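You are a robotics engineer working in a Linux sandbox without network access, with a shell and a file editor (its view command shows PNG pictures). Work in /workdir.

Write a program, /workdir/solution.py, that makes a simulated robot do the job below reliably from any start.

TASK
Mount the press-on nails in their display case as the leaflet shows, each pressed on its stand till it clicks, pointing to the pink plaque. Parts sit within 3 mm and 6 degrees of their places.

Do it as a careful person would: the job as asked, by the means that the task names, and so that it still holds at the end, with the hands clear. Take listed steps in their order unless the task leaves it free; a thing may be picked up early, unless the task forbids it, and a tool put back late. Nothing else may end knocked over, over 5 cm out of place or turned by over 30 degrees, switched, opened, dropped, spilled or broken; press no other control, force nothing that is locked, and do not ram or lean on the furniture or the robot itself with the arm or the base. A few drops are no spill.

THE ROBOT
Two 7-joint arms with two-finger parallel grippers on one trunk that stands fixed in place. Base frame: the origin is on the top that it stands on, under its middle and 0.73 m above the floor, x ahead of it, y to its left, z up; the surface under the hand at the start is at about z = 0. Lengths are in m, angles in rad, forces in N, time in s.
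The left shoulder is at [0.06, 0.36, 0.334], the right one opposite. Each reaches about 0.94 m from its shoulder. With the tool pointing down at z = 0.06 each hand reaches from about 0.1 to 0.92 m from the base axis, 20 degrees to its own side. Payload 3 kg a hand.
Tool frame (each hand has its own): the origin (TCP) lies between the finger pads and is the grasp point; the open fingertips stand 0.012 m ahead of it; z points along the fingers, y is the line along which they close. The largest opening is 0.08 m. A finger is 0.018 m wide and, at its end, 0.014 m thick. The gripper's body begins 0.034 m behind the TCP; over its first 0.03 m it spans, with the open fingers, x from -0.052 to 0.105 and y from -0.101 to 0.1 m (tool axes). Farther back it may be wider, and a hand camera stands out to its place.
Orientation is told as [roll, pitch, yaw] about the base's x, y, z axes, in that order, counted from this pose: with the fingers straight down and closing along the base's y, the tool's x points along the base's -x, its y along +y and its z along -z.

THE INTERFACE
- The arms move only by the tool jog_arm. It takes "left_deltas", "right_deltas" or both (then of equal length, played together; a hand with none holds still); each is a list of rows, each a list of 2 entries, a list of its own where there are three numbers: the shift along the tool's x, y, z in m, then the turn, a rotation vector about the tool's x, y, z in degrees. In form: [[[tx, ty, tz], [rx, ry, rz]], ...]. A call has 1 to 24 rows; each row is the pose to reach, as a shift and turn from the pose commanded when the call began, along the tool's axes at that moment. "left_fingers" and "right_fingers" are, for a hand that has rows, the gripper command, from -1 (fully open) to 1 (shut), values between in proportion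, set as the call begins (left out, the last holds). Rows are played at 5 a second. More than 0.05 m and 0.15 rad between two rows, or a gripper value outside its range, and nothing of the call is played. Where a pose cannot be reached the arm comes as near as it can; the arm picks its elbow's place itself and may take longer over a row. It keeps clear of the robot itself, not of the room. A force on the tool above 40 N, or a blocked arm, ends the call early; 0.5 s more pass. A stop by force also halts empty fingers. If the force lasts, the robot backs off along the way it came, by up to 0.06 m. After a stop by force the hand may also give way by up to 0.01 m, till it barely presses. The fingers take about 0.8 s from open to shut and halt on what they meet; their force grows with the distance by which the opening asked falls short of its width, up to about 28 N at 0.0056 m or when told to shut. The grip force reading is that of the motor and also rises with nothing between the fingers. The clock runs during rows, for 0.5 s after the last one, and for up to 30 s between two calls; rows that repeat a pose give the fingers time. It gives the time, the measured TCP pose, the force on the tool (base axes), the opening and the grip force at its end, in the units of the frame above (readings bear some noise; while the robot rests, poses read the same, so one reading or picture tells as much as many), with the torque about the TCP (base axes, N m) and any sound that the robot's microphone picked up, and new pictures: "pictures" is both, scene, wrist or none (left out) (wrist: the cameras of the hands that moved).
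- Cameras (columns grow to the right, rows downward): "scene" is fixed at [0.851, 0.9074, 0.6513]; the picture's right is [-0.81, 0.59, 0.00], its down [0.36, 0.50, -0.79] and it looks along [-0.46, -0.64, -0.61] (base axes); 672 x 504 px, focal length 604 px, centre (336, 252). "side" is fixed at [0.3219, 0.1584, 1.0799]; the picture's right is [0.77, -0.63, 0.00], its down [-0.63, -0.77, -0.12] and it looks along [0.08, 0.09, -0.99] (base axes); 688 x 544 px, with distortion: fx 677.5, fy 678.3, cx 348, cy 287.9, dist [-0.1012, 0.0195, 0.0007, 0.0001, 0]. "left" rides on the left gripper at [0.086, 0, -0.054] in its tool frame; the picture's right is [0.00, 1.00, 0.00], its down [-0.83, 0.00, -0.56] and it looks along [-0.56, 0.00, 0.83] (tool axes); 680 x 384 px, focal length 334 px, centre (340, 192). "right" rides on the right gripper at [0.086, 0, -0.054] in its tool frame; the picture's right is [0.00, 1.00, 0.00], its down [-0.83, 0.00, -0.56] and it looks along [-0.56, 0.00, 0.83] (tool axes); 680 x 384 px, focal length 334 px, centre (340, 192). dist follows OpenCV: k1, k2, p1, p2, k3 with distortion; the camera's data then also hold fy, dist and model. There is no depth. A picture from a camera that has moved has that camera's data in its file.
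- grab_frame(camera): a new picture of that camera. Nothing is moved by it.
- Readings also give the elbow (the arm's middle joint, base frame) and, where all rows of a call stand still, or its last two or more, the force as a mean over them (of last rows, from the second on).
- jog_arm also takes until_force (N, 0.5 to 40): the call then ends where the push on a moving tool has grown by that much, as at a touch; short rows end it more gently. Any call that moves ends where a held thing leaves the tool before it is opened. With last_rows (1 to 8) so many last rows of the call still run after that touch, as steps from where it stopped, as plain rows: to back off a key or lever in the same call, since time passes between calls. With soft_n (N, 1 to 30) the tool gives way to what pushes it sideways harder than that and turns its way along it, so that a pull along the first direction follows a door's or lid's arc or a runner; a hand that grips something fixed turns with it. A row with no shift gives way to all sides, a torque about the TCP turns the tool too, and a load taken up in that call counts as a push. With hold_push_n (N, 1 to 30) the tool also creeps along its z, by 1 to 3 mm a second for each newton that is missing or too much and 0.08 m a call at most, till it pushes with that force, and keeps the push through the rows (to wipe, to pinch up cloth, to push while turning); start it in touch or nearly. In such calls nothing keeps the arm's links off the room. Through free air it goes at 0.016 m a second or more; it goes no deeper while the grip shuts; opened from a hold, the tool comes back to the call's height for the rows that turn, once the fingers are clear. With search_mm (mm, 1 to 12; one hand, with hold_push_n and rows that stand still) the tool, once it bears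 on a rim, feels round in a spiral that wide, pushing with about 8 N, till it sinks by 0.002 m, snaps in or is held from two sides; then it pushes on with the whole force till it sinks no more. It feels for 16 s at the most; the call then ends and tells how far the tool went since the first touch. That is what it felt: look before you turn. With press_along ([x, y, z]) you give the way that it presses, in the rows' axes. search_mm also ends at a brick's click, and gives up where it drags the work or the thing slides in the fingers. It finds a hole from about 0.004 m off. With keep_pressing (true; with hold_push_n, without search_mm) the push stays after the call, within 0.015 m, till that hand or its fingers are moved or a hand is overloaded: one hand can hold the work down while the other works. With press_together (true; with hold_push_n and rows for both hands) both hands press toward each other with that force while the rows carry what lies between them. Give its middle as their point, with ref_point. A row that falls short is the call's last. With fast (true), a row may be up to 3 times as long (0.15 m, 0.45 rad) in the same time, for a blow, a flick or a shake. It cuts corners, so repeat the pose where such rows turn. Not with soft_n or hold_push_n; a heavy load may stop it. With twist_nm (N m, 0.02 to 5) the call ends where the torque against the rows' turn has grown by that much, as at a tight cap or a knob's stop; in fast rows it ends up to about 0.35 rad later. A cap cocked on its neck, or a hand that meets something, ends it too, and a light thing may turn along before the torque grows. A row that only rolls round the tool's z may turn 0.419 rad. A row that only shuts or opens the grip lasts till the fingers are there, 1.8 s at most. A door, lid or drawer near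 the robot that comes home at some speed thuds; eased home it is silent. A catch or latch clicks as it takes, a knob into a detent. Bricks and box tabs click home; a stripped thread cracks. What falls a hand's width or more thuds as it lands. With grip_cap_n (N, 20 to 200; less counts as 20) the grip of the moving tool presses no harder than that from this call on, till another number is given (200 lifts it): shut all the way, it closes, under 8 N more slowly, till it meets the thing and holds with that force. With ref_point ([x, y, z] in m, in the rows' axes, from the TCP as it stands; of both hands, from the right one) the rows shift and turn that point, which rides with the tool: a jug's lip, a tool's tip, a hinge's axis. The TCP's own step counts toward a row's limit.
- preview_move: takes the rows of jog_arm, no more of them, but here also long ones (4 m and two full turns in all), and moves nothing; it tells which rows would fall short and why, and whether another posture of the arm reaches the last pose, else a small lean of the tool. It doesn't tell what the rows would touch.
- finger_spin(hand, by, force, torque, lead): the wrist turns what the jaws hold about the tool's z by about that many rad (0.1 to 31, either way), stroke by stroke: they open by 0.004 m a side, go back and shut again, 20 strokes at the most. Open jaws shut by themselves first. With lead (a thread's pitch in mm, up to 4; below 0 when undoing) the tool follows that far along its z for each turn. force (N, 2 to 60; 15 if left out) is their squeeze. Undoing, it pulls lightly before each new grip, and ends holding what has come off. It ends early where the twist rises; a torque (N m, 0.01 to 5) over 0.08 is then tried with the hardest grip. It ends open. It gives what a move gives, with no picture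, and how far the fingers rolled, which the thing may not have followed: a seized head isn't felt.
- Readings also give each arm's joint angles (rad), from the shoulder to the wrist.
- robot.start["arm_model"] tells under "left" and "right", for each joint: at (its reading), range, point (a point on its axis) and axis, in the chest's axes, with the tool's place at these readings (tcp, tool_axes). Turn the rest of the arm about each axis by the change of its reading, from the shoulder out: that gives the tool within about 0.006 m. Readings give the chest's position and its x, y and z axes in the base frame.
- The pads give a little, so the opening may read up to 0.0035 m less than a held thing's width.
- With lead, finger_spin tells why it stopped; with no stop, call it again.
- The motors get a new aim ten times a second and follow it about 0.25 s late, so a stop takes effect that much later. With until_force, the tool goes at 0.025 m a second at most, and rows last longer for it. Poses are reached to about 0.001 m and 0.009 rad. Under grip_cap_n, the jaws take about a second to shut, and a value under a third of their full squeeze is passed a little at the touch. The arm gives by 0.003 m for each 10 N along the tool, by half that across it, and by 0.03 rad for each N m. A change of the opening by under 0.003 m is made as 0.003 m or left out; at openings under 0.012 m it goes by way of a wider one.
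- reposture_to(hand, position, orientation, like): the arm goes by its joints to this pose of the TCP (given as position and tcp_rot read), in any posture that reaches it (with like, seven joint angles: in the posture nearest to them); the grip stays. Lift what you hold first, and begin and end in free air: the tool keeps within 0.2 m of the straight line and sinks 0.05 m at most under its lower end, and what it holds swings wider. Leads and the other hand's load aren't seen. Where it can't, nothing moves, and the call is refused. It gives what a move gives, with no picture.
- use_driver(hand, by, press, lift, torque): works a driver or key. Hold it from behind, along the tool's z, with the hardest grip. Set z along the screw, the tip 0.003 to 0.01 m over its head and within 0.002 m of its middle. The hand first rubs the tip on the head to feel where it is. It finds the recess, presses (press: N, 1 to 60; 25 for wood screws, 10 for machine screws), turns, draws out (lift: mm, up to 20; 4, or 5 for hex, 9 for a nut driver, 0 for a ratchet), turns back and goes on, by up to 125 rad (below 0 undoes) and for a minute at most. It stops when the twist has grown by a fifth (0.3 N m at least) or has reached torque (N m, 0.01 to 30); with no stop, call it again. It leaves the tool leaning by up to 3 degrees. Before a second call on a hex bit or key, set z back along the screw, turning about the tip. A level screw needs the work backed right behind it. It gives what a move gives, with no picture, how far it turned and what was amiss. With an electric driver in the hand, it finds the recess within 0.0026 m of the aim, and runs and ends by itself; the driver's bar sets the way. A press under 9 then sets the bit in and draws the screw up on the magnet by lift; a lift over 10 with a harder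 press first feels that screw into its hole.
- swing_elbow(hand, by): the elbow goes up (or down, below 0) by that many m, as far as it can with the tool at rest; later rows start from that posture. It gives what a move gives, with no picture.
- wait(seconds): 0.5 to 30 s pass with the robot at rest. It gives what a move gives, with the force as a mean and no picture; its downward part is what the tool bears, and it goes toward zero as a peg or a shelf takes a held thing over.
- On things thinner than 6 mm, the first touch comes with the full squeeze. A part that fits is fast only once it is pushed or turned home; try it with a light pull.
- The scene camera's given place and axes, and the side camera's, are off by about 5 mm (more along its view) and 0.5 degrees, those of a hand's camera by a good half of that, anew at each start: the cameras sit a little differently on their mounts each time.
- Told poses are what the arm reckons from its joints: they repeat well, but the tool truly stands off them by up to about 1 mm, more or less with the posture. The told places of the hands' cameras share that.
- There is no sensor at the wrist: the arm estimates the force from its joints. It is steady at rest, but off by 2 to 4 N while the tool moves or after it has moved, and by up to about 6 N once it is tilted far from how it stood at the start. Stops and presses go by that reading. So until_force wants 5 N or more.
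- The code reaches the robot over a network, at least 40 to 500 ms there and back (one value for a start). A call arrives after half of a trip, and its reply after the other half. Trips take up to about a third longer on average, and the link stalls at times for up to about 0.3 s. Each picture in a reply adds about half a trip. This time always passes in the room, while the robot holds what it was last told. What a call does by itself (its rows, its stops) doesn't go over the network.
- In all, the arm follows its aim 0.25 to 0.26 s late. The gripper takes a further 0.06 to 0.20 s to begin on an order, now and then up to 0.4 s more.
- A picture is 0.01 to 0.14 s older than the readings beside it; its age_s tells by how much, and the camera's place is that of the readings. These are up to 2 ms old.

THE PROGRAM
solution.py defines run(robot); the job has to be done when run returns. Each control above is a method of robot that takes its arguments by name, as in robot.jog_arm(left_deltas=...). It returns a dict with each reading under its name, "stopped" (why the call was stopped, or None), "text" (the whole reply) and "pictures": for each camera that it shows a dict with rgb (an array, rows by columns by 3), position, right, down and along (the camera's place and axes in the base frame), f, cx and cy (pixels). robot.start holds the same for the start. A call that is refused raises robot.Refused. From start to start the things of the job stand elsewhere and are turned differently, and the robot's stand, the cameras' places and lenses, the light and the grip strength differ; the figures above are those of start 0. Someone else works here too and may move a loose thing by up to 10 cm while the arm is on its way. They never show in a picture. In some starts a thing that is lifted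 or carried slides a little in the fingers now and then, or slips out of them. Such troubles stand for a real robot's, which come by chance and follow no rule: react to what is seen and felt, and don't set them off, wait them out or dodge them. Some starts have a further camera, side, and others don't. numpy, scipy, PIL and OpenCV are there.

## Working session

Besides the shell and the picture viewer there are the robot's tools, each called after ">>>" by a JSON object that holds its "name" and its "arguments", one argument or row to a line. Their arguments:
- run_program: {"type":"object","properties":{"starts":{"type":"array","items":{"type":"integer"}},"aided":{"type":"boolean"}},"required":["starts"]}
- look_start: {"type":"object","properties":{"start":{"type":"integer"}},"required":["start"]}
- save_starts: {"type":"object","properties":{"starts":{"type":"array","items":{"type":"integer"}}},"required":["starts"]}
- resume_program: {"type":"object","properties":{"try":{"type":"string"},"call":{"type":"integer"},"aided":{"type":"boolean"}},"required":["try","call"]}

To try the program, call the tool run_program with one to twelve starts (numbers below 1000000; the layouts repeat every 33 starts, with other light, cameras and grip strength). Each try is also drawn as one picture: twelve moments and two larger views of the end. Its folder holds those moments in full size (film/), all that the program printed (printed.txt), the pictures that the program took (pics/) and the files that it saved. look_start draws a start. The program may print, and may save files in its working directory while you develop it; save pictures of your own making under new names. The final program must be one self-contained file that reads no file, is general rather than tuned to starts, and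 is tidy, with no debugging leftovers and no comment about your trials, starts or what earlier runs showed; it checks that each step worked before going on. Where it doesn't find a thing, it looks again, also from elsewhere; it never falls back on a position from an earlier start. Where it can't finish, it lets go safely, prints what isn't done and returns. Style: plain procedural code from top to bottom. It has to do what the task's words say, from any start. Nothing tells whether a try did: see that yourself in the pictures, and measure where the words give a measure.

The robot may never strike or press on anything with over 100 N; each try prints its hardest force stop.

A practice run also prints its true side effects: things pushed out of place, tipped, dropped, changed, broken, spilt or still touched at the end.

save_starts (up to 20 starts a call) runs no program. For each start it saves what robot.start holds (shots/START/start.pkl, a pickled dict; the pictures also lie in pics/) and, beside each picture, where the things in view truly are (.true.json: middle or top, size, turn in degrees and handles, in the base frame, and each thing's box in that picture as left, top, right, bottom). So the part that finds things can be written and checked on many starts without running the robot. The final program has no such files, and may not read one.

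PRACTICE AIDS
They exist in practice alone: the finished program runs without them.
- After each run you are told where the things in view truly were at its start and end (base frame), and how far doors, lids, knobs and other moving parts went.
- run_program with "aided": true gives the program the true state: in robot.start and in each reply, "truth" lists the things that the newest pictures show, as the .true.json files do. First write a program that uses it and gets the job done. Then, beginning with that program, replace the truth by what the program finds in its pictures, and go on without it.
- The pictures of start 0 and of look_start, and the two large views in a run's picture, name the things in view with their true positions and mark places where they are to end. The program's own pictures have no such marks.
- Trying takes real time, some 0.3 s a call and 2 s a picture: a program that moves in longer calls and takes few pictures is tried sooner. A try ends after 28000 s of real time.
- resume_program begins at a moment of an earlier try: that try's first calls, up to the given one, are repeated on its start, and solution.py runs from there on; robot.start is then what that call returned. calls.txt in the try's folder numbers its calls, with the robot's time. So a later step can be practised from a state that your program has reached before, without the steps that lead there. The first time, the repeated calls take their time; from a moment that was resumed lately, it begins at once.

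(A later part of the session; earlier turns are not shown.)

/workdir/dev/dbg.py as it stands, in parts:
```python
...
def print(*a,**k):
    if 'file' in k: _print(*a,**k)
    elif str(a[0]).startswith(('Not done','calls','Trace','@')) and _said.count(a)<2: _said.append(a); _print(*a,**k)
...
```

```bash
cd /workdir && cat src/f_find.py
```

```text
# ---------------------------------------------------------------- finding things

CLOSE_FIT = (10, 6, 4, 3, 2, 2, 2)


def look(hand):
    return make_view(act("grab_frame", camera=hand)["pictures"][hand], hand)


def view_from(hand, target, distance, leans=(0.59, 0.4, 0.2), yaws=np.arange(0, 6.2, math.pi / 6)):
    """Look at a point from the handiest posture; gives a list with that view, or an empty one."""
    held = state["held"]
    planes, options = solids(without(state["things"], held and held["name"])), []
    for yaw in yaws:
        for rank, lean in enumerate(leans):
            tool = at(*target, yaw, lean) @ DOWNWARD @ at(*-placed(CAMERA, (0, 0, distance)))
            if ball_gap([tool], carried_balls(hand), planes) > 0.02:
                options += [(cost + 0.4 * rank + 0.15 * np.linalg.norm(joints - joints_of(hand)), joints)
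                            for joints, cost in zip(*usable_postures(hand, tool, planes))]
    if not options:
        return []
    travel(hand, min(options, key=lambda option: option[0])[1])
    return [look(hand)]


def learn_camera(hand):
    """Look at the fingers at several openings, over the table."""
    for along in (0.65, 0.4, 0.15):
        if hand in state["calibrated"] or state["held"]:
            return
        views = view_from(hand, room_point(along * (1 if hand == state["near"] else 0.6), 0.05), 0.44)
        for opening in (0.012, 0.03):
            set_fingers(hand, opening)
            views.append(look(hand))
        state["mount"][hand] = CAMERA
        if calibrate(hand, views) > 0.4:
            state["calibrated"].add(hand)
        set_fingers(hand, 0.08)


def looking_hand():
    """The hand to look with, its camera ready."""
    hand = state["held"]["hand"] if state["held"] else state["near"]
    learn_camera(hand)
    if not state["held"] and width_of(hand) < 0.07:
        set_fingers(hand, 0.08)
    return hand


def looks_of(name):
    """A thing's shape as it shows close up: the cover's rim, a stand down to its hole, the base with what is in it."""
    if name == "cover":
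        return COVER_RIM
    if name in STANDS and name in state["placed"]:
        return [part("gold", rings((0.011, 0.0075)))] + shape_of(name)[1:]
    if name != "base":
        return shape_of(name)
    inside = without(state["placed"], "cover")
    holes = [hole for index, hole in enumerate(shape_of(name)[3:]) if stand_in(index) is None]
    return shape_of(name)[:3] + holes + [part(tint, placed(place, points)) for other, place in inside.items()
                                         for tint, points, _ in looks_of(other)]


def stand_in(index):
    """The stand that is seated in a hole."""
    return next((name for name, place in state["placed"].items() if name in STANDS and apart(place, seat(index)) < 0.01), None)


def note(name, pose):
    """Take down where a thing is; what is set in the base goes with it."""
    state["things"][name] = pose
    if name == "base":
        state["things"].update({other: pose @ place for other, place in state["placed"].items()})


def play_of(name, pose, shift):
    """How far a resting thing may be from where it is thought to be, as shifts and turns in its own axes."""
    if name in STANDS:
        return [shift, shift, 0.0005, 0, 0, 0] if is_upright(pose) else [0.001, shift, shift, 40 * shift, 0.05, 0]
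    if name in NAILS:
        return [shift, shift, 0.0005, 0.003, 0.003, 30 * shift]
    return [shift, shift, 0.0005, 0.002, 0.002, 5 * shift]


def rivals(name, pose):
    """The poses for which this one is easily taken."""
    if name in NAILS and not is_perched(pose):
        return turned(pose, 2) + turned(pose @ at(pitch=math.pi), 2)
    if name in STANDS and not is_upright(pose) and pose[2, 3] > 0.023:
        return [pose, at(z=-0.004) @ pose @ at(pitch=-0.35)]
    return turned(pose, 2 if name in ("leaflet", *NAILS) else 1)


def guesses(name, views, middle, radius):
    """The likely poses of a thing near a point, in all the ways in which it may rest."""
    things, fell = state["things"], name in state["last seen"]
    shape = shape_of(name) if name == "cover" else looks_of(name)
    rests = [at(z=ON_RIB if name in NAILS else 0)]
    if name in NAILS and fell:
        rests += [at(z=0.003), at(z=0.071)]
    if name in STANDS and fell:
        rests += [LYING, at(z=0.016) @ LYING]
    found = [(score, pose, rest) for rest in rests for pose, score in search(views, shape, rest, middle, radius, 1 + 2 * fell)]
    log("guesses", name, ["%.2f" % entry[0] for entry in found])
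    ground = solids({other: things[other] for other in ("leaflet", "base", "rack", "cover") if other in things})
    poses = [things["base"] @ place_of(name)] if name in NAILS and fell and "base" in things else []
    for score, pose, rest in found:
        if score > max(0.18, 0.7 * max(entry[0] for entry in found)):
            if is_on_rib(pose) and (not fell or "rack" in things and apart(pose, things["rack"]) < 0.085):
                poses.append(pose)
            if fell and name in NAILS + STANDS:
                floor = floor_under(placed(pose, (0, 0, 0.015 * (name in STANDS))) + (0, 0, 0.04), ground)
                poses.append(at(z=floor + (0.003 if name in NAILS else 0 if is_upright(pose) else LYING[2, 3]) - pose[2, 3]) @ pose)
            elif name not in NAILS:
                poses += turned(pose, 2 if name == "base" else 1)
    return poses


def uncluttered(name, views):
    """The views without the things that could be taken for this one or that hide it."""
    others = ["leaflet"] + (["base"] if name == "cover" else [*STANDS] if name in STANDS else [])
    others += [other for other in NAILS + STANDS if is_held(other)]
    views = hiding(views, *(other for other in others if other != name))
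    for view, rib in itertools.product(views, free_ribs() if name == "white" and "rack" in state["things"] else ()):
        blank_out(view, placed(state["things"]["rack"] @ rib, RIB * (0.6, 0.9, 1)))
    return views


def shows_pattern(name, view, pose):
    """Only a nail's top side has a pattern; the green one's is a thin stripe, which from afar merely makes it paler."""
    middle = [[x * width_across(name) * np.interp(y, (-0.012, -0.004), (0.05, 0.25)), y, 0.002]
              for y in np.linspace(-0.012, 0.01, 23) for x in np.linspace(-1, 1, 7)]
    greenness = np.log((view["rgb"][..., 1] + 4) / (view["rgb"][..., 0] + 4))
    plain = np.maximum(greenness, view["tints"]["table"]) if name == "green" else view["tints"][shape_of(name)[0][0]]
    return np.percentile(sample(plain, project(view, placed(pose, middle))[None]), 8) < 0.25


def mistakes(name, pose):
    """How often a thing was thought to be at this place and wasn't."""
    return min(2, sum(other == name and apart(pose, place) < 0.012 for other, place in state["mistaken"]))


def doubt(name):
    """A thing doesn't seem to be where it was thought to be."""
    if name in NAILS and is_on_rib(state["things"][name]):
        forget("rack")
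    elif has_fallen(name):
        state["mistaken"].append((name, state["things"][name]))
    forget(name)


def best_fit(name, views, shape, poses, shift, reaches):
    """Fit a thing from several poses and their rivals; gives the best agreement and its pose."""
    fits = [fit(views, shape, guess, play_of(name, guess, shift), reaches) for pose in poses for guess in rivals(name, pose)]
    log("fits", name, ["%.2f" % agreement(views, shape, pose) for pose in fits])
    fits = sorted(((agreement(views, shape, pose) - 0.1 * mistakes(name, pose), pose) for pose in fits), key=lambda entry: -entry[0])
    if not fits:
        return 0, None
    share, best = fits[0]
    if name in NAILS and not is_perched(best):
        face_up = all(shows_pattern(name, view, best) for view in views)
        best = next((pose for _, pose in fits if (pose[2, 2] > 0) == face_up and apart(pose, best) < 0.01), best)
    return share, best


def find(name, views, middle, radius):
    """Look for a thing near a point in views from above."""
    things, views = state["things"], uncluttered(name, views)
    if name in STANDS and name not in state["last seen"]:
        views = hiding(views, "rack")
    least = 0.08 if name == "cover" else 0.2
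    if name == "white" and name in state["last seen"]:
        views, least = hiding(views, "base"), 0.35
    shift, reaches = (0.03, (60, 40, 40, 25, 25, 12, 8, 5, 3)) if name == "leaflet" else (0.006, (12, 8, 5, 3, 3))
    shape = shape_of(name) if name == "cover" else looks_of(name)
    share, pose = best_fit(name, views, shape, guesses(name, views, middle, radius), shift, reaches)
    if share > least:
        before = state["last seen"].get(name, pose)
        if name in ("rack", "cover"):
            pose = min(turned(pose, 2), key=lambda same: difference(same, before))
        elif name in NAILS and name not in state["ribs"]:
            state["ribs"][name] = min(RIBS, key=lambda rib: apart(things["rack"] @ rib, pose))
        note(name, pose)
        things.update({nail: pose @ inverse(before) @ things[nail] for nail in riders(name)})
        state["home"][name] = pose @ inverse(before) @ state["home"].get(name, before)
        log("found", name, error=(name, pose))


def missing():
    return [name for name in ("leaflet", "base", "rack", "cover", *STANDS, *NAILS) if name not in state["things"]]


def survey(hand, offset):
    """Look over the whole table for the things whose places aren't known."""
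    things, views = state["things"], []
    for along, inward in ((0.68, -0.07), (0.68, 0.18), (0.4, 0.18), (0.12, 0.18), (0.12, -0.07), (0.4, -0.07)):
        views += view_from(hand, room_point(along + offset[0], inward + offset[1]), 0.44)
    if "leaflet" not in things:
        facing = math.atan2(state["inward"][1], state["inward"][0]) + np.array([0, -0.3, 0.3])
        views += view_from(hand, room_point(0.45 + offset[0], 0.42, 0.1), 0.5, (0, -0.2, 0.2), facing)
    for name in missing():
        if name == "leaflet":
            find(name, views, room_point(0.45, 0.45), 0.25)
        elif name not in NAILS or name in state["last seen"]:
            find(name, views, room_point(0.42, 0.08), 0.56)
        elif "rack" in things:
            find(name, views, things["rack"][:3, 3], 0.09)


def find_nearby(name):
    """Look for a thing round the place where it was last seen."""
    middle = state["last seen"][name][:3, 3] * (1, 1, 0)
    views = views_round(middle, 0.3)
    if views:
        find(name, views, middle, 0.2)


def find_missing():
    """Look for what isn't known, at last everywhere and from other sides; a small thing that has strayed gets a second look."""
    things, lost = state["things"], [name for name in missing() if name in state["last seen"]]
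    for name in lost:
        find_nearby(name)
    for offset in ((0, 0), (0.1, -0.07), (-0.1, 0.05)):
        if missing():
            survey(looking_hand(), offset)
    for name in lost:
        if name in things and has_fallen(name) and apart(things[name], state["last seen"][name]) > 0.06:
            state["last seen"][name] = things.pop(name)
            find_nearby(name)
            if name not in things:
                state["mistaken"].append((name, state["last seen"][name]))
    if missing():
        raise Trouble("can't find the " + ", ".join(missing()))


def confirm(name, views):
    """Fit a thing anew to one close view or two; raises Trouble if it isn't there."""
    if not views:
        raise Trouble(f"there is no way to look at the {name}")
    views, guess, shape = uncluttered(name, views), state["things"][name], looks_of(name)
    shift, reaches = 0.004 / len(views), (20, 12, 8, 5, 3, 3, 2, 2, 2)[2 * len(views) - 2:]
    share, pose = best_fit(name, views, shape, [guess], shift, reaches)
    if name == "base" and len(views) == 1:
        rival_share, rival = best_fit(name, views, shape, [guess @ at(PITCH), guess @ at(-PITCH)], shift, reaches)
        pose = rival if rival_share > share + 0.12 else pose
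    share = agreement(views[-1:], shape[2:] if name == "cover" and len(views) > 1 else shape, pose)
    log("confirm", name, "agreement %.2f" % share, "moved", between(guess, pose), error=(name, pose))
    if share < (0.15 if is_held("cover") or "cover" in state["placed"] or name in NAILS + STANDS and name in state["last seen"] else 0.28):
        doubt(name)
        raise Trouble(f"the {name} isn't where it was")
    note(name, pose)
    return pose


def sits_askew(name, view, guess, level_share):
    """Whether the held nail fits the picture better when it is tilted about its edges."""
    edge = at(0, 0.002, -0.003)
    shape = [part(tint, placed(inverse(edge), points)) for tint, points, _ in shape_of(name)]
    fits = [fit([view], shape, guess @ edge @ at(pitch=pitch, roll=roll), [0.0003, 0.001, 0.001, 0.15, 0.15, 0.05], CLOSE_FIT)
            for pitch, roll in ((0, 0), (0.3, 0), (-0.3, 0), (0, 0.3), (0, -0.3))]
    shares = [agreement([view], shape, pose) for pose in fits]
    tilt = np.linalg.norm(between(guess, fits[np.argmax(shares)])[3:5])
    log("askew?", "%.2f tilt %.2f width change %.2f" % (max(shares), tilt, 1000 * (view["width"] - state["held"]["width"])))
    return max(shares) > max(level_share + 0.04, 0.38) and tilt > 0.2


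def check_hold(view):
    """See how the held thing sits between the fingers, where it may have slid or swung unless it is held by its ends."""
    held, view = state["held"], dict(view, open=view["open nearby"])
    name, guess = held["name"], view["tool"] @ inverse(held["as taken"])
    if by_ends(name, held["hold"]):
        return
    play = ([0.0003, 0.0002, 0.003, 0.005, 0.005, 0] if name in STANDS else
            [0.003, 0.0003, 0.003, 0.002, 0.05, 0.005] if name == "cover" else [0.0003, 0.0008, 0.002, 0.02, 0.01, 0.05])
    fits = [fit([view], looks_of(name), at(z=-sunk) @ guess, play, CLOSE_FIT) for sunk in (0, 0.005, 0.01, 0.015)]
    shares = [agreement([view], looks_of(name), pose) for pose in fits]
    pose = fits[np.argmax(shares - 0.03 * np.arange(4))]
    log("in hand", name, "agreement %.2f %.2f" % (shares[0], max(shares[1:])), "moved", between(guess, pose), error=(name, pose))
    changed = abs(view["width"] - held["width"]) > 0.00045 or max(shares) < 0.12 and not is_perched(held["rest"])
    if name in NAILS and state["askew"][name] < 2 and (sits_askew(name, view, guess, max(shares)) or changed):
        state["askew"][name] += 1
        held["tries"] = 0
        raise Trouble(f"the {name} nail sits askew in the fingers")
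    if max(shares) > 0.25 and (name == "cover" or pose[2, 3] < guess[2, 3] + 0.0012):
        held["hold"] = inverse(pose) @ view["tool"]
        state["things"][name] = pose
    elif name == "cover":
        raise Trouble("the cover has shifted in the fingers")


def views_round(point, distance):
    """Two views of a point from above, from different sides."""
    hand = looking_hand()
    return [view for side in (1, -1) for view in view_from(hand, point + side * 0.2 * distance * state["along"], distance)]


def views_across(point, distance):
    """Slanting views of a point over the base from its front and its back, in which the nails stand out against the table."""
    hand, yaw = looking_hand(), yaw_of(state["things"]["base"])
    views = [view for side in (1, -1) for view in
             view_from(hand, point, distance, (-0.2, 0, 0.2), yaw + side * math.pi / 2 + np.array([0, 0.4, -0.4, 0.8, -0.8]))]
    return views or views_round(point, distance)


def fit_placed(name, views):
    """How clearly the pictures show a part near where it was set, its pose, and whether that is its place."""
    expected, shape = state["things"][name], shape_of(name) if name == "cover" else looks_of(name)
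    spin = 0.3 if name in NAILS else 0 if name in STANDS else 0.1
    pose = fit(views, shape, expected, [0.003, 0.003, 0.0003, 0.005, 0.005, spin], CLOSE_FIT)
    share, off = agreement(views, shape, pose), between(expected, pose)
    log("placed", name, "agreement %.2f" % share, off, error=(name, expected))
    straight = abs(off[5]) < min(0.1, 0.05 + 0.015 * state["turns"][name] + (name not in state["clicked"]))
    return share, pose, share > (0.1 if name == "cover" else 0.22) and np.linalg.norm(off[:2]) < 0.003 and straight


def check_placed(name, views):
    """Make sure that a part sits in its place; in case of doubt, look again from close by."""
    first = fit_placed(name, views)
    if first[2]:
        return
    views = (views_across if name in NAILS else views_round)(state["things"][name][:3, 3], 0.2)
    confirm("base", views)
    second = fit_placed(name, views)
    if not second[2]:
        forget(name)
        share, pose, _ = max(first, second, key=lambda found: found[0])
        if share > (0.22 if name in state["clicked"] else 0.28 if name in NAILS else 0.4):
            note(name, pose)
        raise Trouble(f"the {name} isn't in its place")


def inspect_base():
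    """Make sure that everything that was set in the base is still there."""
    views = views_round(placed(state["things"]["base"], (0, 0, 0.03)), 0.26)
    confirm("base", views)
    for index, nail in enumerate(NAILS):
        if stand_in(index):
            check_placed(nail if nail in state["placed"] else stand_in(index), views)
    state["inspected"] = True
```

```bash
cd /workdir && sed -n '480,510p;625,700p' runs/049_start475/log.txt | grep "^#" | cut -c1-200 | head -50
```

```text
# press [-0.2 -0.5 1.1 mm 0.2 -0.1 0.2 deg] [-0.8, 0.2, 5.1] False
# press [-0.2 -0.6 1.0 mm 0.3 -0.1 0.2 deg] [-1.6, -1.4, 8.7] False
# press [-0.2 -0.1 -0.1 mm 0.3 -0.1 0.2 deg] [-2.4, -1.2, 10.6] True
# fits base ['0.69']
# fits base ['0.35', '0.36']
# confirm base agreement 0.69 moved [0.5 -0.0 0.1 mm 0.0 -0.0 0.1 deg] | err 0.3 -0.0 5.7 yaw -0 tilt 0 true tilt 0
# placed blue agreement 0.63 [-0.1 -0.1 0.0 mm 0.0 -0.0 1.0 deg] | err -0.3 -0.5 -0.9 yaw -0 tilt 0 true tilt 0
# plan white right cost 4.1 lean -0.15
# fits white ['0.42', '0.36']
# confirm white agreement 0.42 moved [-0.6 1.3 0.0 mm -0.0 0.0 7.0 deg] | err 0.4 -0.7 0.1 yaw -5 tilt 0 true tilt 0
# fits white ['0.33', '0.28']
# confirm white agreement 0.25 moved [-0.0 0.5 0.1 mm -0.0 0.0 2.2 deg] | err 0.2 -0.2 0.3 yaw -3 tilt 0 true tilt 0
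# TROUBLE white nail the white isn't where it was
# fits base ['0.66']
# fits base ['0.31', '0.31']
# confirm base agreement 0.66 moved [0.0 -0.2 -0.2 mm 0.0 -0.0 -0.2 deg] | err 0.3 0.2 6.3 yaw -1 tilt 0 true tilt 0
# placed white agreement 0.18 [0.0 -0.4 0.0 mm 0.0 -0.0 0.4 deg] | err 0.2 -0.3 -0.2 yaw -2 tilt 0 true tilt 0
# fits base ['0.55']
# confirm base agreement 0.53 moved [-0.3 -0.5 -0.1 mm 0.0 0.1 0.4 deg] | err 0.1 0.7 6.2 yaw -0 tilt 0 true tilt 0
# placed white agreement 0.18 [0.2 -0.3 0.1 mm 0.0 -0.0 2.4 deg] | err -0.0 0.2 -0.3 yaw -1 tilt 0 true tilt 0
# TROUBLE white nail the white isn't in its place
# guesses white ['0.16', '0.16', '0.15', '0.19', '0.17', '0.14', '0.29', '0.17', '0.12']
# fits white ['0.00', '0.00', '0.01', '0.01', '0.01', '0.01']
# guesses white ['0.30', '0.23', '0.22', '0.24', '0.24', '0.23', '0.31', '0.29', '0.22']
# fits white ['0.00', '0.00', '0.00', '0.00', '0.00', '0.00', '0.14', '0.14', '0.17', '0.15', '0.15', '0.14', '0.17', '0.18', '0.24', '0.28', '0.17', '0.20', '0.24', '0.22', '0.25', '0.23', '0.20', '0
# guesses white ['0.33', '0.31', '0.28', '0.33', '0.33', '0.27', '0.31', '0.29', '0.27']
# fits white ['0.00', '0.00', '0.09', '0.27', '0.09', '0.14', '0.18', '0.14', '0.19', '0.14', '0.20', '0.16', '0.17', '0.15', '0.18', '0.18', '0.17', '0.17', '0.26', '0.26', '0.22', '0.25', '0.17', '0
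# guesses white ['0.28', '0.24', '0.24', '0.30', '0.29', '0.23', '0.47', '0.27', '0.25']
# fits white ['0.00', '0.00', '0.00', '0.00', '0.00', '0.00']
# TROUBLE white nail can't find the white
# guesses white ['0.21', '0.16', '0.15', '0.21', '0.14', '0.13', '0.20', '0.18', '0.12']
# fits white ['0.00', '0.00', '0.02', '0.05', '0.02', '0.06', '0.24', '0.22', '0.33', '0.30', '0.21', '0.19', '0.22', '0.22']
```

```bash
cd /workdir && cat src/e_see.py; grep -n "def shape_of" -B32 -A40 src/b_things.py | cut -c1-220
```

```text
# ---------------------------------------------------------------- reading pictures

# A tint lies along a stretch of log(red / green), log(blue / green), and within a range of log brightness,
# all counted from the table top's: from, to, spread, darkest, lightest.
TINTS = {"table": ((-0.025, 0.008), (0.05, -0.02), 0.024, -1.0, 1.5),
         "cover": ((-0.08, 0.012), (-0.14, 0.015), 0.022, -0.8, 0.2),
         "white": ((-0.2, -0.04), (-0.15, -0.085), 0.028, -0.55, 1.5),
         "dark": ((-0.22, 0.02), (-0.1, -0.03), 0.07, -5, -0.9),
         "wood": ((0.0, -0.3), (0.12, -0.5), 0.05, -1.4, 1),
         "gold": ((0.1, -0.8), (0.3, -1.5), 0.13, -2, 1),
         "plaque": ((0.2, 0.08), (0.65, 0.38), 0.06, -1.4, 1),
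         "red": ((0.7, -0.05), (2.2, 0.4), 0.13, -2.2, 1),
         "blue": ((-0.35, 0.35), (-1.2, 1.0), 0.12, -2, 1),
         "purple": ((0.0, 0.35), (0.5, 1.2), 0.09, -2, 1),
         "green": ((-0.45, -0.15), (-1.7, -0.5), 0.1, -2, 1)}


def tint_maps(rgb, hand):
    """For each tint, how likely each pixel is to have it."""
    red, green, blue = np.log(cv2.GaussianBlur(rgb, (0, 0), 0.8) + 4).transpose(2, 0, 1)
    colour = np.stack([red - green, blue - green, (red + green + blue) / 3], -1)
    pink = (np.abs(colour[..., 0] + colour[..., 1] - 0.33) < 0.19) & (colour[..., 1] > -0.15) & (colour[..., 2] > 3.6)
    if pink.mean() > 0.06 and not is_held("cover"):
        state["table tint"][hand] = np.median(colour[pink], 0)
    colour -= state["table tint"][hand]
    likely = {}
    for tint, (start, end, spread, darkest, lightest) in TINTS.items():
        stretch = np.float32(end) - np.float32(start)
        off = colour[..., :2] - np.float32(start)
        off -= (off @ stretch / (stretch @ stretch)).clip(0, 1)[..., None] * stretch
        misfit = (off ** 2).sum(-1) / spread ** 2 + ((colour[..., 2].clip(darkest, lightest) - colour[..., 2]) / 0.12) ** 2
        likely[tint] = (1 + misfit / 6) ** -4
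    total = sum(likely.values()) + 0.004
    likely["pale"] = likely["white"] + likely["dark"] * (colour[..., 2] + 1.6).clip(0, 0.5) * 2
    likely["rim"] = total * ((cv2.morphologyEx(colour[..., 1], cv2.MORPH_BLACKHAT, np.ones((15, 15))) - 0.04) / 0.08).clip(0, 1)
    return {tint: value / total for tint, value in likely.items()}


def project(view, points):
    """The pixels of some points; far outside the picture for those behind the camera."""
    own = placed(inverse(view["camera"]), points)
    return view["centre"] + view["f"] * own[..., :2] / np.maximum(own[..., 2:], 0.01)


def sample(image, pixels):
    return cv2.remap(image, pixels.astype(np.float32), None, cv2.INTER_LINEAR)


def blank_out(view, points, margin=2):
    """Leave the part of a picture that these points span out of account."""
    ahead = points[placed(inverse(view["camera"]), points)[:, 2] > 0.012]
    if len(ahead) > 2:
        hull = cv2.convexHull(project(view, ahead).round().astype(np.int32))
        cv2.fillConvexPoly(view["open"], hull, 0)
        cv2.polylines(view["open"], [hull], True, 0, 2 * margin)


def make_view(picture, hand):
    """A hand's picture with its camera's pose, its tints and the part that the robot doesn't hide."""
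    rgb, tool, width = picture["rgb"].astype(np.float32), tool_of(hand), width_of(hand)
    view = {"rgb": rgb, "tool": tool, "width": width, "camera": tool @ state["mount"][hand], "f": picture["f"],
            "centre": np.array([picture["cx"], picture["cy"]]) - 0.5, "tints": tint_maps(rgb, hand),
            "open": np.ones(rgb.shape[:2], np.float32)}
    for side in (1, -1):
        tip = box(0.0176, 0.0146, -0.0056, 0.012, side * (width / 2 + 0.0073))
        root = np.vstack([box(0.021, 0.012, -0.0056, -0.0056, side * (width / 2 + 0.014)),
                          box(0.021, 0.016, -0.03, -0.03, side * (width / 2 + 0.02))])
        for points in (tip, root):
            blank_out(view, placed(tool, points))
    view["open nearby"] = view["open"].copy()
    others = np.c_[arm_balls(OTHER[hand], joints_of(OTHER[hand])), ARM_BALLS[:, 4]]
    corners = np.vstack([rings((1, 0), (0.7, 0.7), (0.7, -0.7))[::2], [[0, 0, 1]]])
    for ball in np.vstack([TRUNK_BALLS[:, :4], others]):
        blank_out(view, (ball[:3] + ball[3] * corners).clip((-9, -9, 0), 9))
    blank_out(view, MAST_FOOT)
    blank_out(view, MAST_PLATE)
    return view


def outline(view, shape, pose):
    """Points on the shape's plain outline: in its own axes, their outward directions in the picture, their parts."""
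    hulls = []
    for _, points, _ in shape:
        pixels = project(view, placed(pose, points))
        corners = cv2.convexHull(pixels.astype(np.float32), returnPoints=False).ravel()
        corners = np.r_[corners, corners[0]]
        sides = np.diff(pixels[corners], axis=0)
        lengths = np.linalg.norm(sides, axis=1) + 1e-9
        hulls.append((points[corners], pixels[corners[:-1]], sides[:, ::-1] * (1, -1) / lengths[:, None], lengths))
    found = []
    for index, ((tint, _, wall), (points, _, normals, lengths)) in enumerate(zip(shape, hulls)):
        run = np.r_[0, np.cumsum(lengths.clip(0, 100))]
        marks = np.arange(0.5, run[-1], 1 + run[-1] / 300)
        own = np.stack([np.interp(marks, run, points[:, i]) for i in range(3)], 1)
        outward = normals[np.searchsorted(run, marks) - 1]
        pixels = project(view, placed(pose, own))
        plain = ((project(view, placed(pose, own - (0, 0, wall))) - pixels) * outward).sum(1) < 1
        for other, (_, corners, sides, _) in enumerate(hulls):
            if other > index or (other < index and wall >= 0 and shape[other][0] == tint):
                plain &= (pixels @ sides.T - (corners * sides).sum(1)).max(1) > 1
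        found.append(np.c_[own, outward, np.full(len(own), index), pixels][plain])
    found = np.vstack(found + [np.full(8, -9)])
    found = found[sample(view["open"], found[None, :, 6:])[0] > 0.99]
    return found[:, :3], found[:, 3:5], found[:, 5].astype(int)


def edges(view, shape, pose, reach):
    """How far outward from the shape's outline the picture's edges lie, in pixels, and how clear they are."""
    own, outward, parts = outline(view, shape, pose)
    if not len(own):
        return own, outward, np.zeros(0), np.zeros(0), np.zeros(0)
    steps = np.arange(-reach - 2, reach + 2.1, 0.5)
    lines = project(view, placed(pose, own))[:, None] + steps[:, None] * outward[:, None]
    tinted = np.choose(parts[:, None], [sample(view["tints"][tint], lines) for tint, _, _ in shape])
    usable = sample(view["open"], lines)
    drop = (tinted[:, :-8] + tinted[:, 1:-7] - tinted[:, 7:-1] - tinted[:, 8:]) / 2
    agreeing = drop[:, 2 * reach].clip(0, 1)
    if reach > 2:
        drop = drop * usable[:, :-8] * usable[:, 8:] * (1 - 0.6 * (steps[4:-4] / reach) ** 2)
        drop = cv2.GaussianBlur(drop, (5, 1), 0)
        return own, outward, steps[4:-4][drop.argmax(1)], drop.max(1).clip(0, 1), agreeing
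    colours = sample(view["rgb"], lines)
    contrast = colours[:, 3:5].mean(1) - colours[:, -5:-3].mean(1)
    slope = np.einsum("nsc,nc->ns", colours[:, 2:-4] - colours[:, 4:-2], contrast).clip(0) ** 2 + 1e-6
    clear = (np.linalg.norm(contrast, axis=1) / (colours.mean((1, 2)) + 10) / 0.5).clip(0, 1)
    return own, outward, slope @ steps[3:-3] / slope.sum(1), clear * (0.3 + 0.7 * agreeing), agreeing


def fit(views, shape, guess, spread, reaches=(12, 8, 5, 3, 3, 2, 2, 2)):
    """Lay a shape on its edges in the pictures; spread is how far it may shift and turn in its own axes."""
    pose, spread = guess, np.array(spread) + 1e-7
    for reach in reaches:
        slopes, misses, weights = [], [], []
        for view in views:
            own, outward, miss, clear, _ = edges(view, view.get("shape", shape), pose, reach)
            pixels = project(view, placed(pose, own))
            slopes.append(np.stack([((project(view, placed(pose @ nudge(1e-5 * axis), own)) - pixels) * outward).sum(1)
                                    for axis in np.eye(6)], 1) / 1e-5)
            misses.append(miss)
            weights.append(clear)
        slopes, misses, weights = np.vstack(slopes) * spread, np.concatenate(misses), np.concatenate(weights)
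        change, scale = np.zeros(6), reach
        for _ in range(8):
            trust = weights / (1 + ((misses - slopes @ change) / scale) ** 2) ** 2 / reach
            change = np.linalg.solve(slopes.T * trust @ slopes + np.eye(6),
                                     slopes.T * trust @ misses - between(guess, pose) / spread)
            scale = max(0.7 * scale, reach / 4)
        pose = pose @ nudge(change * spread)
    return pose


def agreement(views, shape, pose):
    """The share of a shape's outline along which the pictures agree with it."""
    shares = np.concatenate([edges(view, view.get("shape", shape), pose, 2)[4] for view in views])
    return shares.sum() / (len(shares) + 8)


def calibrate(hand, views):
    """Find from the fingers how the hand's camera sits on its mount."""
    own = [dict(view, camera=state["mount"][hand], shape=finger_pads(view["width"]), open=np.ones_like(view["open"]))
           for view in views]
    back = [dict(view, camera=np.eye(4), shape=[part(tint, placed(inverse(view["camera"]), points))
                                               for tint, points, _ in view["shape"]]) for view in own]
    error = fit(back, None, np.eye(4), [0.003] * 3 + [0.004] * 3, (20, 12, 8, 5, 3, 3, 2, 2, 2))
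    state["mount"][hand] = state["mount"][hand] @ inverse(error)
    return agreement(back, None, error)


def hiding(views, *names):
    """Copies of the views in which these things are left out of account."""
    copies = [dict(view, open=view["open"].copy()) for view in views]
    for view in copies:
        for name in set(names) & set(state["things"]):
            points = placed(state["things"][name], points_of(name))
            blank_out(view, np.vstack([points, points * (1, 1, 0)]), 4)
    return copies


def stencils(shape, pose, cell):
    """For each tint of a shape: its lowest and highest level, and weights that answer to it in a picture from above."""
    parts = [(tint, placed(pose, points)) for tint, points, _ in shape]
    extent = max(np.linalg.norm(points[:, :2], axis=1).max() for _, points in parts)
    rim = int((0.005 + 0.08 * extent) / cell)
    middle = int(extent / cell) + rim + 1
    labels = np.full((2 * middle + 1,) * 2, -1, np.int32)
    tints = list(dict.fromkeys(tint for tint, _ in parts))
    for tint, points in parts:
        hull = cv2.convexHull(((points[:, :2] / cell + middle) * 16).round().astype(np.int32))
        cv2.fillConvexPoly(labels, hull, tints.index(tint), shift=4)
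    found = {}
    for index, tint in enumerate(tints):
        inside = labels == index
        around = cv2.dilate(inside.astype(np.uint8), cv2.getStructuringElement(cv2.MORPH_ELLIPSE, (2 * rim + 1,) * 2)) > inside
        heights = next({points[:, 2].min(), points[:, 2].max()} for own, points in parts if own == tint)
        found[tint] = heights, (inside / inside.sum() - around / around.sum()) * math.sqrt(inside.sum())
    total = sum(weights.clip(0).sum() for _, weights in found.values())
    return {tint: (heights, np.float32(weights / total)) for tint, (heights, weights) in found.items()}


def from_above(views, tint, grid):
    """How much of a tint the views show, on average, at each point of a level grid."""
    total, weight = 0, 0.05
    for view in views:
        pixels = project(view, grid)
        seen = sample(view["open"], pixels)
        total, weight = total + sample(view["tints"][tint], pixels) * seen, weight + seen
    return total / weight


def search(views, shape, posture, middle, radius, count=1):
    """The likeliest poses of a shape near a point, best first, with their scores; posture is how it rests."""
    extent = max(np.linalg.norm(placed(posture, points)[:, :2], axis=1).max() for _, points, _ in shape)
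    cell = 0.005 if extent > 0.2 else 0.002
    marks = np.arange(-radius - extent, radius + extent, cell)
    grid = np.stack(np.meshgrid(middle[0] + marks, middle[1] + marks), -1)
    tinted = {tint: np.min([from_above(views, tint, np.insert(grid, 2, height, -1)) for height in heights], 0)
              for tint, (heights, _) in stencils(shape, posture, cell).items()}
    tinted = {tint: cv2.morphologyEx(shares, cv2.MORPH_CLOSE, np.ones((3, 3))) for tint, shares in tinted.items()}
    yaws = np.linspace(0, 2 * math.pi, 1 if extent < 0.012 else 24 if extent < 0.05 else 72, endpoint=False)
    best, best_yaw = np.full(grid.shape[:2], -1.0), np.zeros(grid.shape[:2])
    for yaw in yaws:
        score = sum(cv2.filter2D(tinted[tint], -1, weights, borderType=cv2.BORDER_CONSTANT)
                    for tint, (_, weights) in stencils(shape, at(yaw=yaw) @ posture, cell).items())
        best_yaw[score > best] = yaw
        best = np.maximum(best, score)
    inward = grid @ state["inward"][:2]
    best[(np.linalg.norm(grid - middle[:2], axis=-1) > radius) | (inward < TABLE_EDGE) | (inward > WALL)] = -1
    found = []
    for _ in range(count):
        peak = np.unravel_index(best.argmax(), best.shape)
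        found.append((at(*grid[peak], yaw=best_yaw[peak]) @ posture, best[peak]))
        best[np.linalg.norm(grid - grid[peak], axis=-1) < max(0.02, extent / 3)] = -1
    return found
43-    corners = ((0.0091, -0.0054), (0.0089, 0.0092), (0.0057, 0.012))
44-    pad = np.array([[way * x, width / 2 + y, z] for x, z in corners
45-                    for way, back in ((1, 0.0093), (-1, 0.0081)) for y in (0.0002, back)])
46-    return [part("dark", pad), part("dark", pad * (1, -1, 1))]
47-
48-
49-# Each shape lists its parts from the bottom up.
50-SHAPES = {
51-    "leaflet": [part("pale", box(0.42, 0.193, 0, 0)),
52-                part("pale", np.vstack([box(0.42, 0.193, 0, 0), box(0.42, 0.04, 0.265, 0.265, 0.0765)]))],
53-    "base": [part("dark", box(0.2255, 0.0695, PLINTH, PLINTH), PLINTH),
54-             part("plaque", box(0.101, 0.007, PLINTH, PLINTH, -0.0307), PLINTH),
55-             part("white", box(0.2032, 0.0472, 0.021, 0.021), 0.007)]
56-    + [part("dark", rings((0.0112, 0.021), x=index * PITCH), -0.007) for index in range(-2, 3)],
57-    "rack": [part("wood", box(0.124, 0.16, 0.01, 0.01), 0.003)],
58-    "cover": [part("cover", box(0.21, 0.054, 0, 0.068))],
59-    "stand": [part("gold", rings((0.011, 0.0011), (0.011, 0.0075))),
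60-              part("gold", rings((0.006, 0.0075), (0.006, 0.0295), (0.0025, 0.033))),
61-              part("gold", rings((0.0024, 0.033), (0.0024, 0.043))),
62-              part("white", rings((0.0026, 0.043), (0.0026, 0.0444), (0.0012, 0.047)))],
63-    "red": shell("red", 0.0177),
64-    "blue": shell("blue", 0.0149),
65-    "white": shell("pale", 0.0161),
66-    "purple": shell("purple", 0.0149, slice(6)) + shell("pale", 0.0149, slice(5, None)),
67-    "green": shell("green", 0.0137)}
68-RIB = box(0.009, 0.035, -0.02, 0.002)  # with some room round it
69-RIBS = [at(x, side * y, ON_RIB) for side in (1, -1)  # where a rib may stand on the rack, whichever way round that is
70-        for x, y in ((-0.04, 0.05), (0, 0.05), (0.04, 0.05), (-0.022, 0.04), (0.022, 0.04))]
71-COVER_RIM = ([part("rim", box(0.2102, 0.003, 0, 0.0027, side * 0.0257)) for side in (1, -1)]
72-             + [part("rim", box(0.003, 0.0544, 0, 0.0027) + (side * 0.1036, 0, 0)) for side in (1, -1)])
73-
74-
75:def shape_of(name):
76-    return SHAPES[name.split()[0]]
77-
78-
79-def points_of(name):
80-    return np.vstack([points for _, points, _ in shape_of(name)])
81-
82-
83-def is_upright(pose):
84-    return pose[2, 2] > 0.9
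85-
86-
87-def grounded(name, pose):
88-    """A thing in the posture that it has in this pose, at the origin and touching the table."""
89-    return pose_from((0, 0, -(points_of(name) @ pose[2, :3]).min()), pose[:3, :3])
90-
91-
92-def seat(index):
93-    """Where a stand belongs, in the base's axes."""
94-    return at((index - 2) * PITCH, 0, PLINTH)
95-
96-
97-MAST_FOOT = rings((0.042, 0), (0.042, 0.09))
98-MAST_PLATE = box(0.184, 0.052, 0.09, 0.104) - (0.018, 0, 0)
99-
100-
101-def room_point(along, inward, height=0.0):
102-    """A point given along the wall and toward it."""
103-    return along * state["along"] + inward * state["inward"] + (0, 0, height)
104-
105-
106-def bounds(points, yaw=0.0, lean=0.0):
107-    """Six planes that bound some points and all below them; the one in front may lean back."""
108-    normals = np.array([[1, 0, 0], [-1, 0, 0], [0, 1, 0], [0, -1, 0], [0, 0, 1], [0, -math.cos(lean), math.sin(lean)]])
109-    normals = normals @ turn(2, yaw).T
110-    return np.c_[normals, (points @ normals.T).max(0)]
111-
112-
113-def free_ribs():
114-    """The ribs that the nails have left, in the rack's axes."""
115-    return [rib for nail, rib in state["ribs"].items() if not is_on_rib({**state["last seen"], **state["things"]}[nail])]
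```

```bash
cd /workdir && cat dev/pv.py dev/rv.py; sed -n '618,641p' runs/049_start475/log.txt | cut -c1-140 | grep -n -E "grab|pic"
```

```text
# pv.py run k... : crops around the hand of logged pictures (k = picture number as in the log)
from rv import *
r=Run(sys.argv[1]); ims=[]; Z=float(os.environ.get('Z',1.5)); B=[int(x) for x in os.environ.get('B','190,110,300,240').split(',')]
for k in map(int,sys.argv[2:]):
    v=r.view(k-1); th=state['things']; items=[(looks_of(n),th[n]) for n in th if n in os.environ.get('N','').split(',')]
    ims.append(draw(v,items,B,Z))
    if os.environ.get('T'): ims.append(cv2.resize(tint_pic(v)[B[1]:B[1]+B[3],B[0]:B[0]+B[2]],None,fx=Z,fy=Z))
n=int(os.environ.get('C',3)); ims+=[0*ims[0]]*(-len(ims)%n)
cv2.imwrite('/tmp/v.png',np.vstack([np.hstack(ims[i:i+n]) for i in range(0,len(ims),n)]))
# replay of logged views
from off import *
import os
def log(*a,**k): pass
class Run:
    def __init__(s,name):
        s.d='/workdir/runs/'+name; s.recs=pickle.load(open(s.d+'/views.pkl','rb'))
        s.files=sorted((f for f in glob.glob(s.d+'/pics/*.png') if '/000_' not in f),key=lambda f:int(f.split('/')[-1].split('_')[0])); s.log=open(s.d+'/log.txt').read().split('\n')
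        s.after={}; k=None
        for l in s.log:
            m=re.match(r'\d+ picture (\d+)',l)
            if m: k=int(m[1])-1; s.after[k]=[]
            elif l.startswith('#') and k is not None: s.after[k].append(l[2:])
    def load(s,k):
        r=s.recs[k]; setup([r]); state.update(pickle.loads(pickle.dumps({x:r[x] for x in ('things','placed','held','mount','table tint','reading')}))); state['last seen']=dict(r.get('last seen',{}))
        x=next(x for x in s.recs if all(n in x['things'] for n in NAILS+('rack',))); state['ribs']={n:v for n,v in ribs_from(x['things']).items() if n in r['things'] or n in state['last seen']}
        return r
    def view(s,k):
        r=s.load(k); v=make_view(load_pic(s.files[k]),r['hand']); v['hand']=r['hand']; v['truth']=r['truth']; return v
    def where(s,pat): return [k for k,a in s.after.items() if any(re.search(pat,l) for l in a)]
def runs(pat): return [Run(os.path.basename(d)) for d in sorted(glob.glob('/workdir/runs/'+pat)) if os.path.exists(d+'/views.pkl')]
def short(t): return TRUE.get(t['name']) or (t['name'].split()[0] if 'tip' in t['name'] else 'stand' if t['name']=='nail stand' else t['name'])
def truth_of(v,name,pose):
    c=pose[:3,3] if name in NAILS else placed(pose,(points_of(name).min(0)+points_of(name).max(0))/2)
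    ts=[t for t in v['truth'] or [] if short(t)==name.split()[0]]
    if not ts: return None,None
    t=min(ts,key=lambda t:np.linalg.norm(c-t['centre'])); return t,1000*(c-t['centre'])
def in_tool(v,e):
    t=v['tool']; x=t[:2,0]/np.linalg.norm(t[:2,0]); return np.array([e[:2]@x,e[:2]@t[:2,1],e[2]])
10:325 picture 78 right
18:329 picture 79 left
20:331 picture 80 left
```

```bash
cd /workdir/dev && grep -n "picture" ../runs/049_start475/log.txt | awk -F: '$1>495 && $1<506'; T=1 C=4 Z=1.2 B=190,90,300,240 python3 pv.py 049_start475 78 79 80 && python3 -c "print(1)"
```

```text
498:256 picture 61 right
502:258 picture 62 right
1
```

View /tmp/v.png

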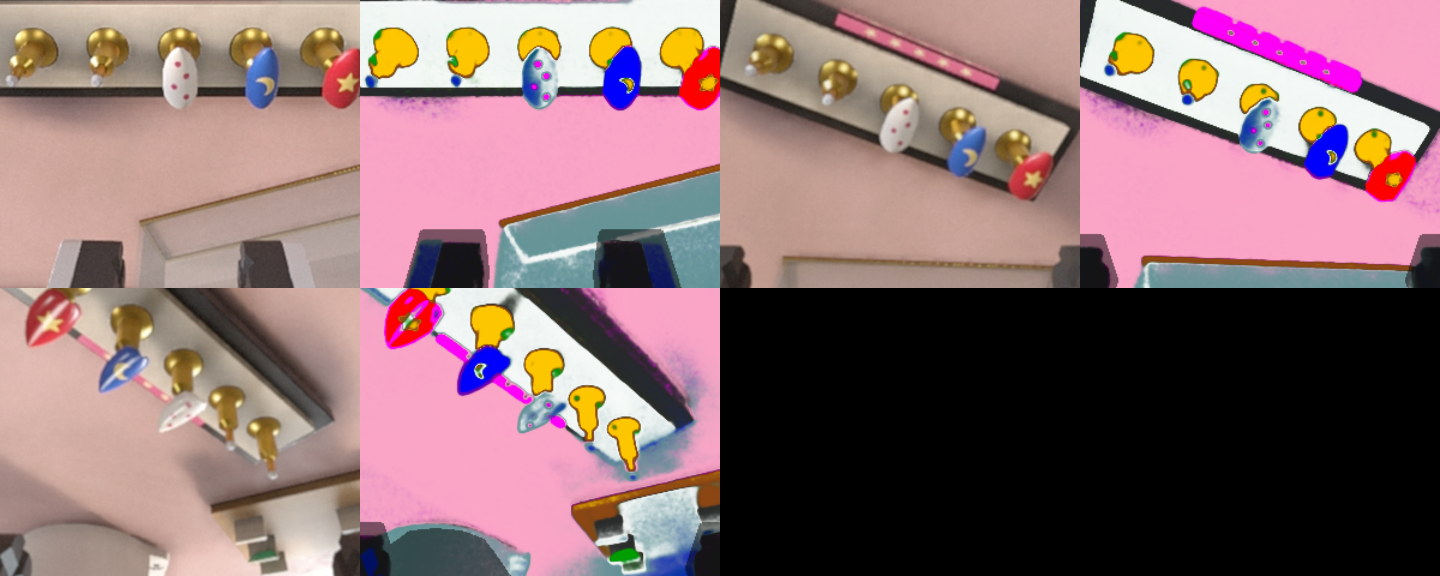

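```bash
cd /workdir/dev && cat off.py | head -70; cat dbg.py | head -90; sed -n 1,42p ../src/b_things.py
```

```text
# offline harness: program pieces + dataset views
import sys,glob,pickle,re,ast,time; sys.path.insert(0,'/workdir/dev')
for f in sorted(glob.glob('/workdir/src/*.py')): exec(compile(open(f).read(),f,'exec'))
def log(*a,**k): pass
from data import *
from tile import tile
np.set_printoptions(suppress=True,linewidth=200,precision=2)
TRUE={'nail display base':'base','clear cover':'cover','leaflet':'leaflet','nail drying block':'rack'}
def true_things(T):
    out={}; k=0
    for t in T:
        n=TRUE.get(t['name']) or (t['name'].split()[0] if 'tip' in t['name'] else None)
        if t['name']=='nail stand': n='stand %d'%k; k+=1
        if n: out[n]=at(*t['centre'][:2],t['centre'][2] if n in NAILS else t['foot_top_z'][0],math.radians(t['yaw']))
    return out
REST={True:[-1.3,-.1,0,2.3,0,.95,-.8],False:[.15,-.95,0,2.85,0,1.25,-.6]}
def setup(recs):
    near=recs[0]['near']; side=SIDE[near]
    state.update(near=near,along=np.array([1,side,0])/2**.5,inward=np.array([1,-side,0])/2**.5,mount={h:CAMERA for h in SIDE},things={},placed={},held=None,failed=[],home={}); state.update({'last seen':{},'askew':collections.Counter(),'fetches':collections.Counter(),'setbacks':0,'mistaken':[],'fumbles':collections.Counter(),'turns':collections.Counter(),'ribs':{},'clicked':set(),'base arranged':False,'rng':np.random.default_rng(0)})
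    state['table tint']={h:np.float32([.22,.03,4.8]) for h in SIDE}
def view_of(r):
    h=r['hand']; tool=pose_from(*r['pose']) if isinstance(r['pose'],tuple) else r['pose']
    state['reading']={h+'_position':tool[:3,3],h+'_tcp_rot':Rotation.from_matrix((tool@DOWNWARD)[:3,:3]).as_euler('xyz'),h+'_width':r['width'],OTHER[h]+'_joint angles':REST[OTHER[h]==state['near']]}
    v=make_view(r['pic'],h); v['tag']=r['tag']; v['hand']=h; return v
COL=dict(table=(200,170,255),white=(255,255,255),dark=(40,40,40),plaque=(255,0,255),cover=(150,150,100),gold=(0,200,255),wood=(20,70,140),red=(0,0,255),blue=(255,0,0),green=(0,160,0),purple=(160,0,130))
def tint_pic(v): return (sum(v['tints'][k][...,None]*np.float32(c) for k,c in COL.items())*(.5+.5*v['open'][...,None])).astype('uint8')
def draw(v,items,box=None,z=1,gam=.7):
    im=(255*(v['rgb'][...,::-1]/255)**gam).astype('uint8')
    if box is None: box=(0,0,680,384)
    x0,y0,w,h=[int(b) for b in box]; im=cv2.copyMakeBorder(im,200,200,200,200,0)[y0+200:y0+200+h,x0+200:x0+200+w]
    im=cv2.resize(im,None,fx=z,fy=z,interpolation=cv2.INTER_CUBIC)
    for shape,pose,*c in items:
        own,_,_=outline(v,shape,pose)
        for p in project(v,placed(pose,own)): cv2.circle(im,tuple(np.int32(((p-(x0,y0)+.5)*z-.5)*16)),int(8*z**.5),c[0] if c else (0,255,0),-1,cv2.LINE_AA,4)
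    return im
def around(v,pose,w,h=None):
    h=h or w; c=project(v,pose[:3,3]).clip((-100+w/2,-100+h/2),(780-w/2,484-h/2)); return (c[0]-w/2,c[1]-h/2,w,h)
def prepared(s,keep=lambda r:True,run='023'):
    recs,T=dataset(s,run); setup(recs)
    for h in SIDE:
        rs=[r for r in recs if r['hand']==h]
        use=[r for r in rs if r['width']>.07][:2]+[r for r in rs if r['tag'].startswith('hover') and r['width']<.05][-3:]
        if use: calibrate(h,[view_of(r) for r in use])
    return [view_of(r) for r in recs if keep(r)],true_things(T)
def slim(v,*t): return dict(v,tints={k:v['tints'][k] for k in t})
def report(groups):
    E=[]
    for G in groups:
        d=G['pose'][:3,3]-G['true'][:3,3]; tool=G['views'][0]['tool']; f=-tool[:2,1]; y=tool[:2,1]/np.linalg.norm(tool[:2,1]); x=np.array([-y[1],y[0]])
        E.append([1000*d[:2]@x,1000*d[:2]@y,1000*d[2],math.degrees(wrap(yaw_of(G['pose'])-yaw_of(G['true']))),G['ag']])
    E=np.array(E); print('toward camera, lateral, z, yaw, ag: mean',E.mean(0),'sd',E.std(0),'max',np.abs(E).max(0),'min ag %.2f'%E[:,4].min()); return E

def ribs_from(th): return {n:min(RIBS,key=lambda rib:apart(th['rack']@rib,th[n])) for n in NAILS}


# ---- development only
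import pickle, time, traceback
TRUE={'nail display base':'base','clear cover':'cover','leaflet':'leaflet','nail drying block':'rack'}
def short(t): return TRUE.get(t['name']) or (t['name'].split()[0] if 'tip' in t['name'] else 'stand' if t['name']=='nail stand' else t['name'])
class Logged:
    def __init__(s,r): s.r=r; s.start=r.start; s.Refused=r.Refused; s.n=0; s.pic=0; s.f=open('log.txt','w'); s.truth=r.start.get('truth') or []; s.views=[]
    def __getattr__(s,name):
        def f(**kw):
            s.n+=1
            a={k:((len(v),np.round(v[-1],4).tolist()) if k.endswith('deltas') else np.round(v,3).tolist() if isinstance(v,(list,float)) else v) for k,v in kw.items() if k not in('hand','orientation')}
            try: r=getattr(s.r,name)(**kw)
            except s.Refused as e:
                print(s.n,name,a,'REFUSED',e,file=s.f,flush=True); raise
            h='left' if 'left' in str(kw) else 'right'
            extra=[l for l in r['text'].split('\n') if not l.startswith(('left_','left e','left j','right_','right e','right j','chest','time','stops so'))]
            if name=='grab_frame':
                s.pic+=1; print(s.n,'picture',s.pic,h,file=s.f,flush=True)
                if 'truth' in r: s.truth=r['truth']+[t for t in s.truth if t['name'] not in [u['name'] for u in r['truth']]]
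                s.views.append(dict(n=s.n,hand=h,reading={k:v for k,v in state['reading'].items() if k not in('pictures','text','truth')},truth=r.get('truth'),**{k:pickle.loads(pickle.dumps(state[k])) for k in state if k not in ('robot','reading','rng')}))
                pickle.dump(s.views,open('views.pkl','wb'))
            else: print(s.n,name,h[0],a,'->',r.get('time'),r.get(h+'_position'),r.get(h+'_tcp_rot'),'F',r.get(h+'_wrist_force'),'w',r.get(h+'_width'),r.get(h+'_joint angles'),[e[:200] for e in extra],file=s.f,flush=True)
            return r
        return f
def fmt(a): return '[%.1f %.1f %.1f mm %.1f %.1f %.1f deg]'%(*a[:3]*1000,*np.degrees(a[3:])) if isinstance(a,np.ndarray) and a.shape==(6,) else np.round(a,4) if isinstance(a,(float,np.ndarray)) else a
def log(*a,error=None):
    a=[fmt(x) for x in a]
    if error and getattr(state['robot'],'truth',None):
        name,pose=error; pts=placed(pose,points_of(name)); c=pose[:3,3] if name in NAILS else placed(pose,(points_of(name).min(0)+points_of(name).max(0))/2)
        ts=[t for t in state['robot'].truth if short(t)==name.split()[0]]
        if ts:
            t=min(ts,key=lambda t:np.linalg.norm(c-t['centre'])); d=1000*(c-t['centre'])
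            a.append('| err %.1f %.1f %.1f yaw %.0f tilt %.0f true tilt %s'%(*d,0 if name in STANDS else math.degrees(wrap(yaw_of(pose)-math.radians(t['yaw']))),math.degrees(math.acos(min(pose[2,2],1))),t.get('tilt')))
    print('#',*a,file=state['robot'].f,flush=True)
_run=run
import builtins; _print=builtins.print
_said=[]
def print(*a,**k):
    if 'file' in k: _print(*a,**k)
    elif str(a[0]).startswith(('Not done','calls','Trace','@')) and _said.count(a)<2: _said.append(a); _print(*a,**k)
def run(robot):
    t=time.time(); c=time.process_time(); r=Logged(robot)
    try: _run(r)
    except Exception: print(traceback.format_exc()[-700:]); print(traceback.format_exc(),file=r.f,flush=True)
    print('calls',r.n,'pics',r.pic,'real %.0f cpu %.0f'%(time.time()-t,time.process_time()-c))


# ---------------------------------------------------------------- the things

NAILS = ("red", "blue", "white", "purple", "green")  # as in the leaflet, from the left behind the plaque
STANDS = tuple(f"stand {number}" for number in range(5))
TABLE_EDGE, WALL = -0.29, 0.56
PITCH = 0.038
PLINTH = 0.014
ON_RIB = 0.0302
ON_STAND = 0.058
END_OPENING, END_GRIP = 0.042, 0.0256  # the openings to ask before and for a grip on a nail's ends
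LYING = at(z=0.0107, pitch=1.8)


def box(length, width, bottom, top, y=0.0):
    """Points along the long edges of a box."""
    return np.array([[x, y + side * width / 2, z] for x in np.linspace(-length / 2, length / 2, 9)
                     for side in (-1, 1) for z in (bottom, top)])


def rings(*profile, x=0.0):
    """Points on circles round an upright axis, each given by radius and height."""
    return np.array([[x + radius * math.cos(angle), radius * math.sin(angle), z] for radius, z in profile
                     for angle in np.arange(0, 2 * math.pi, math.pi / 12)])


def part(tint, points, wall=0.0):
    """A convex piece of a shape. A flat one tops a wall this high, or is the mouth of a hole if below 0."""
    return tint, points, wall


def shell(tint, width, stations=slice(None)):
    """The two halves of a nail, which arches over its x and points along its -y."""
    outline = ((0.0148, 0.42), (0.0125, 0.75), (0.009, 0.95), (0.003, 1), (-0.003, 0.94), (-0.0075, 0.77),
               (-0.011, 0.56), (-0.015, 0.17))
    half = np.array([[out * width / 2, y, top - 0.0064 * out ** 1.6 - 4.8 * y ** 2]
                     for y, share in outline[stations] for out in np.linspace(0, share, 4) for top in (0.003, 0.0039)])
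    return [part(tint, half), part(tint, half * (-1, 1, 1))]


def finger_pads(width):
```

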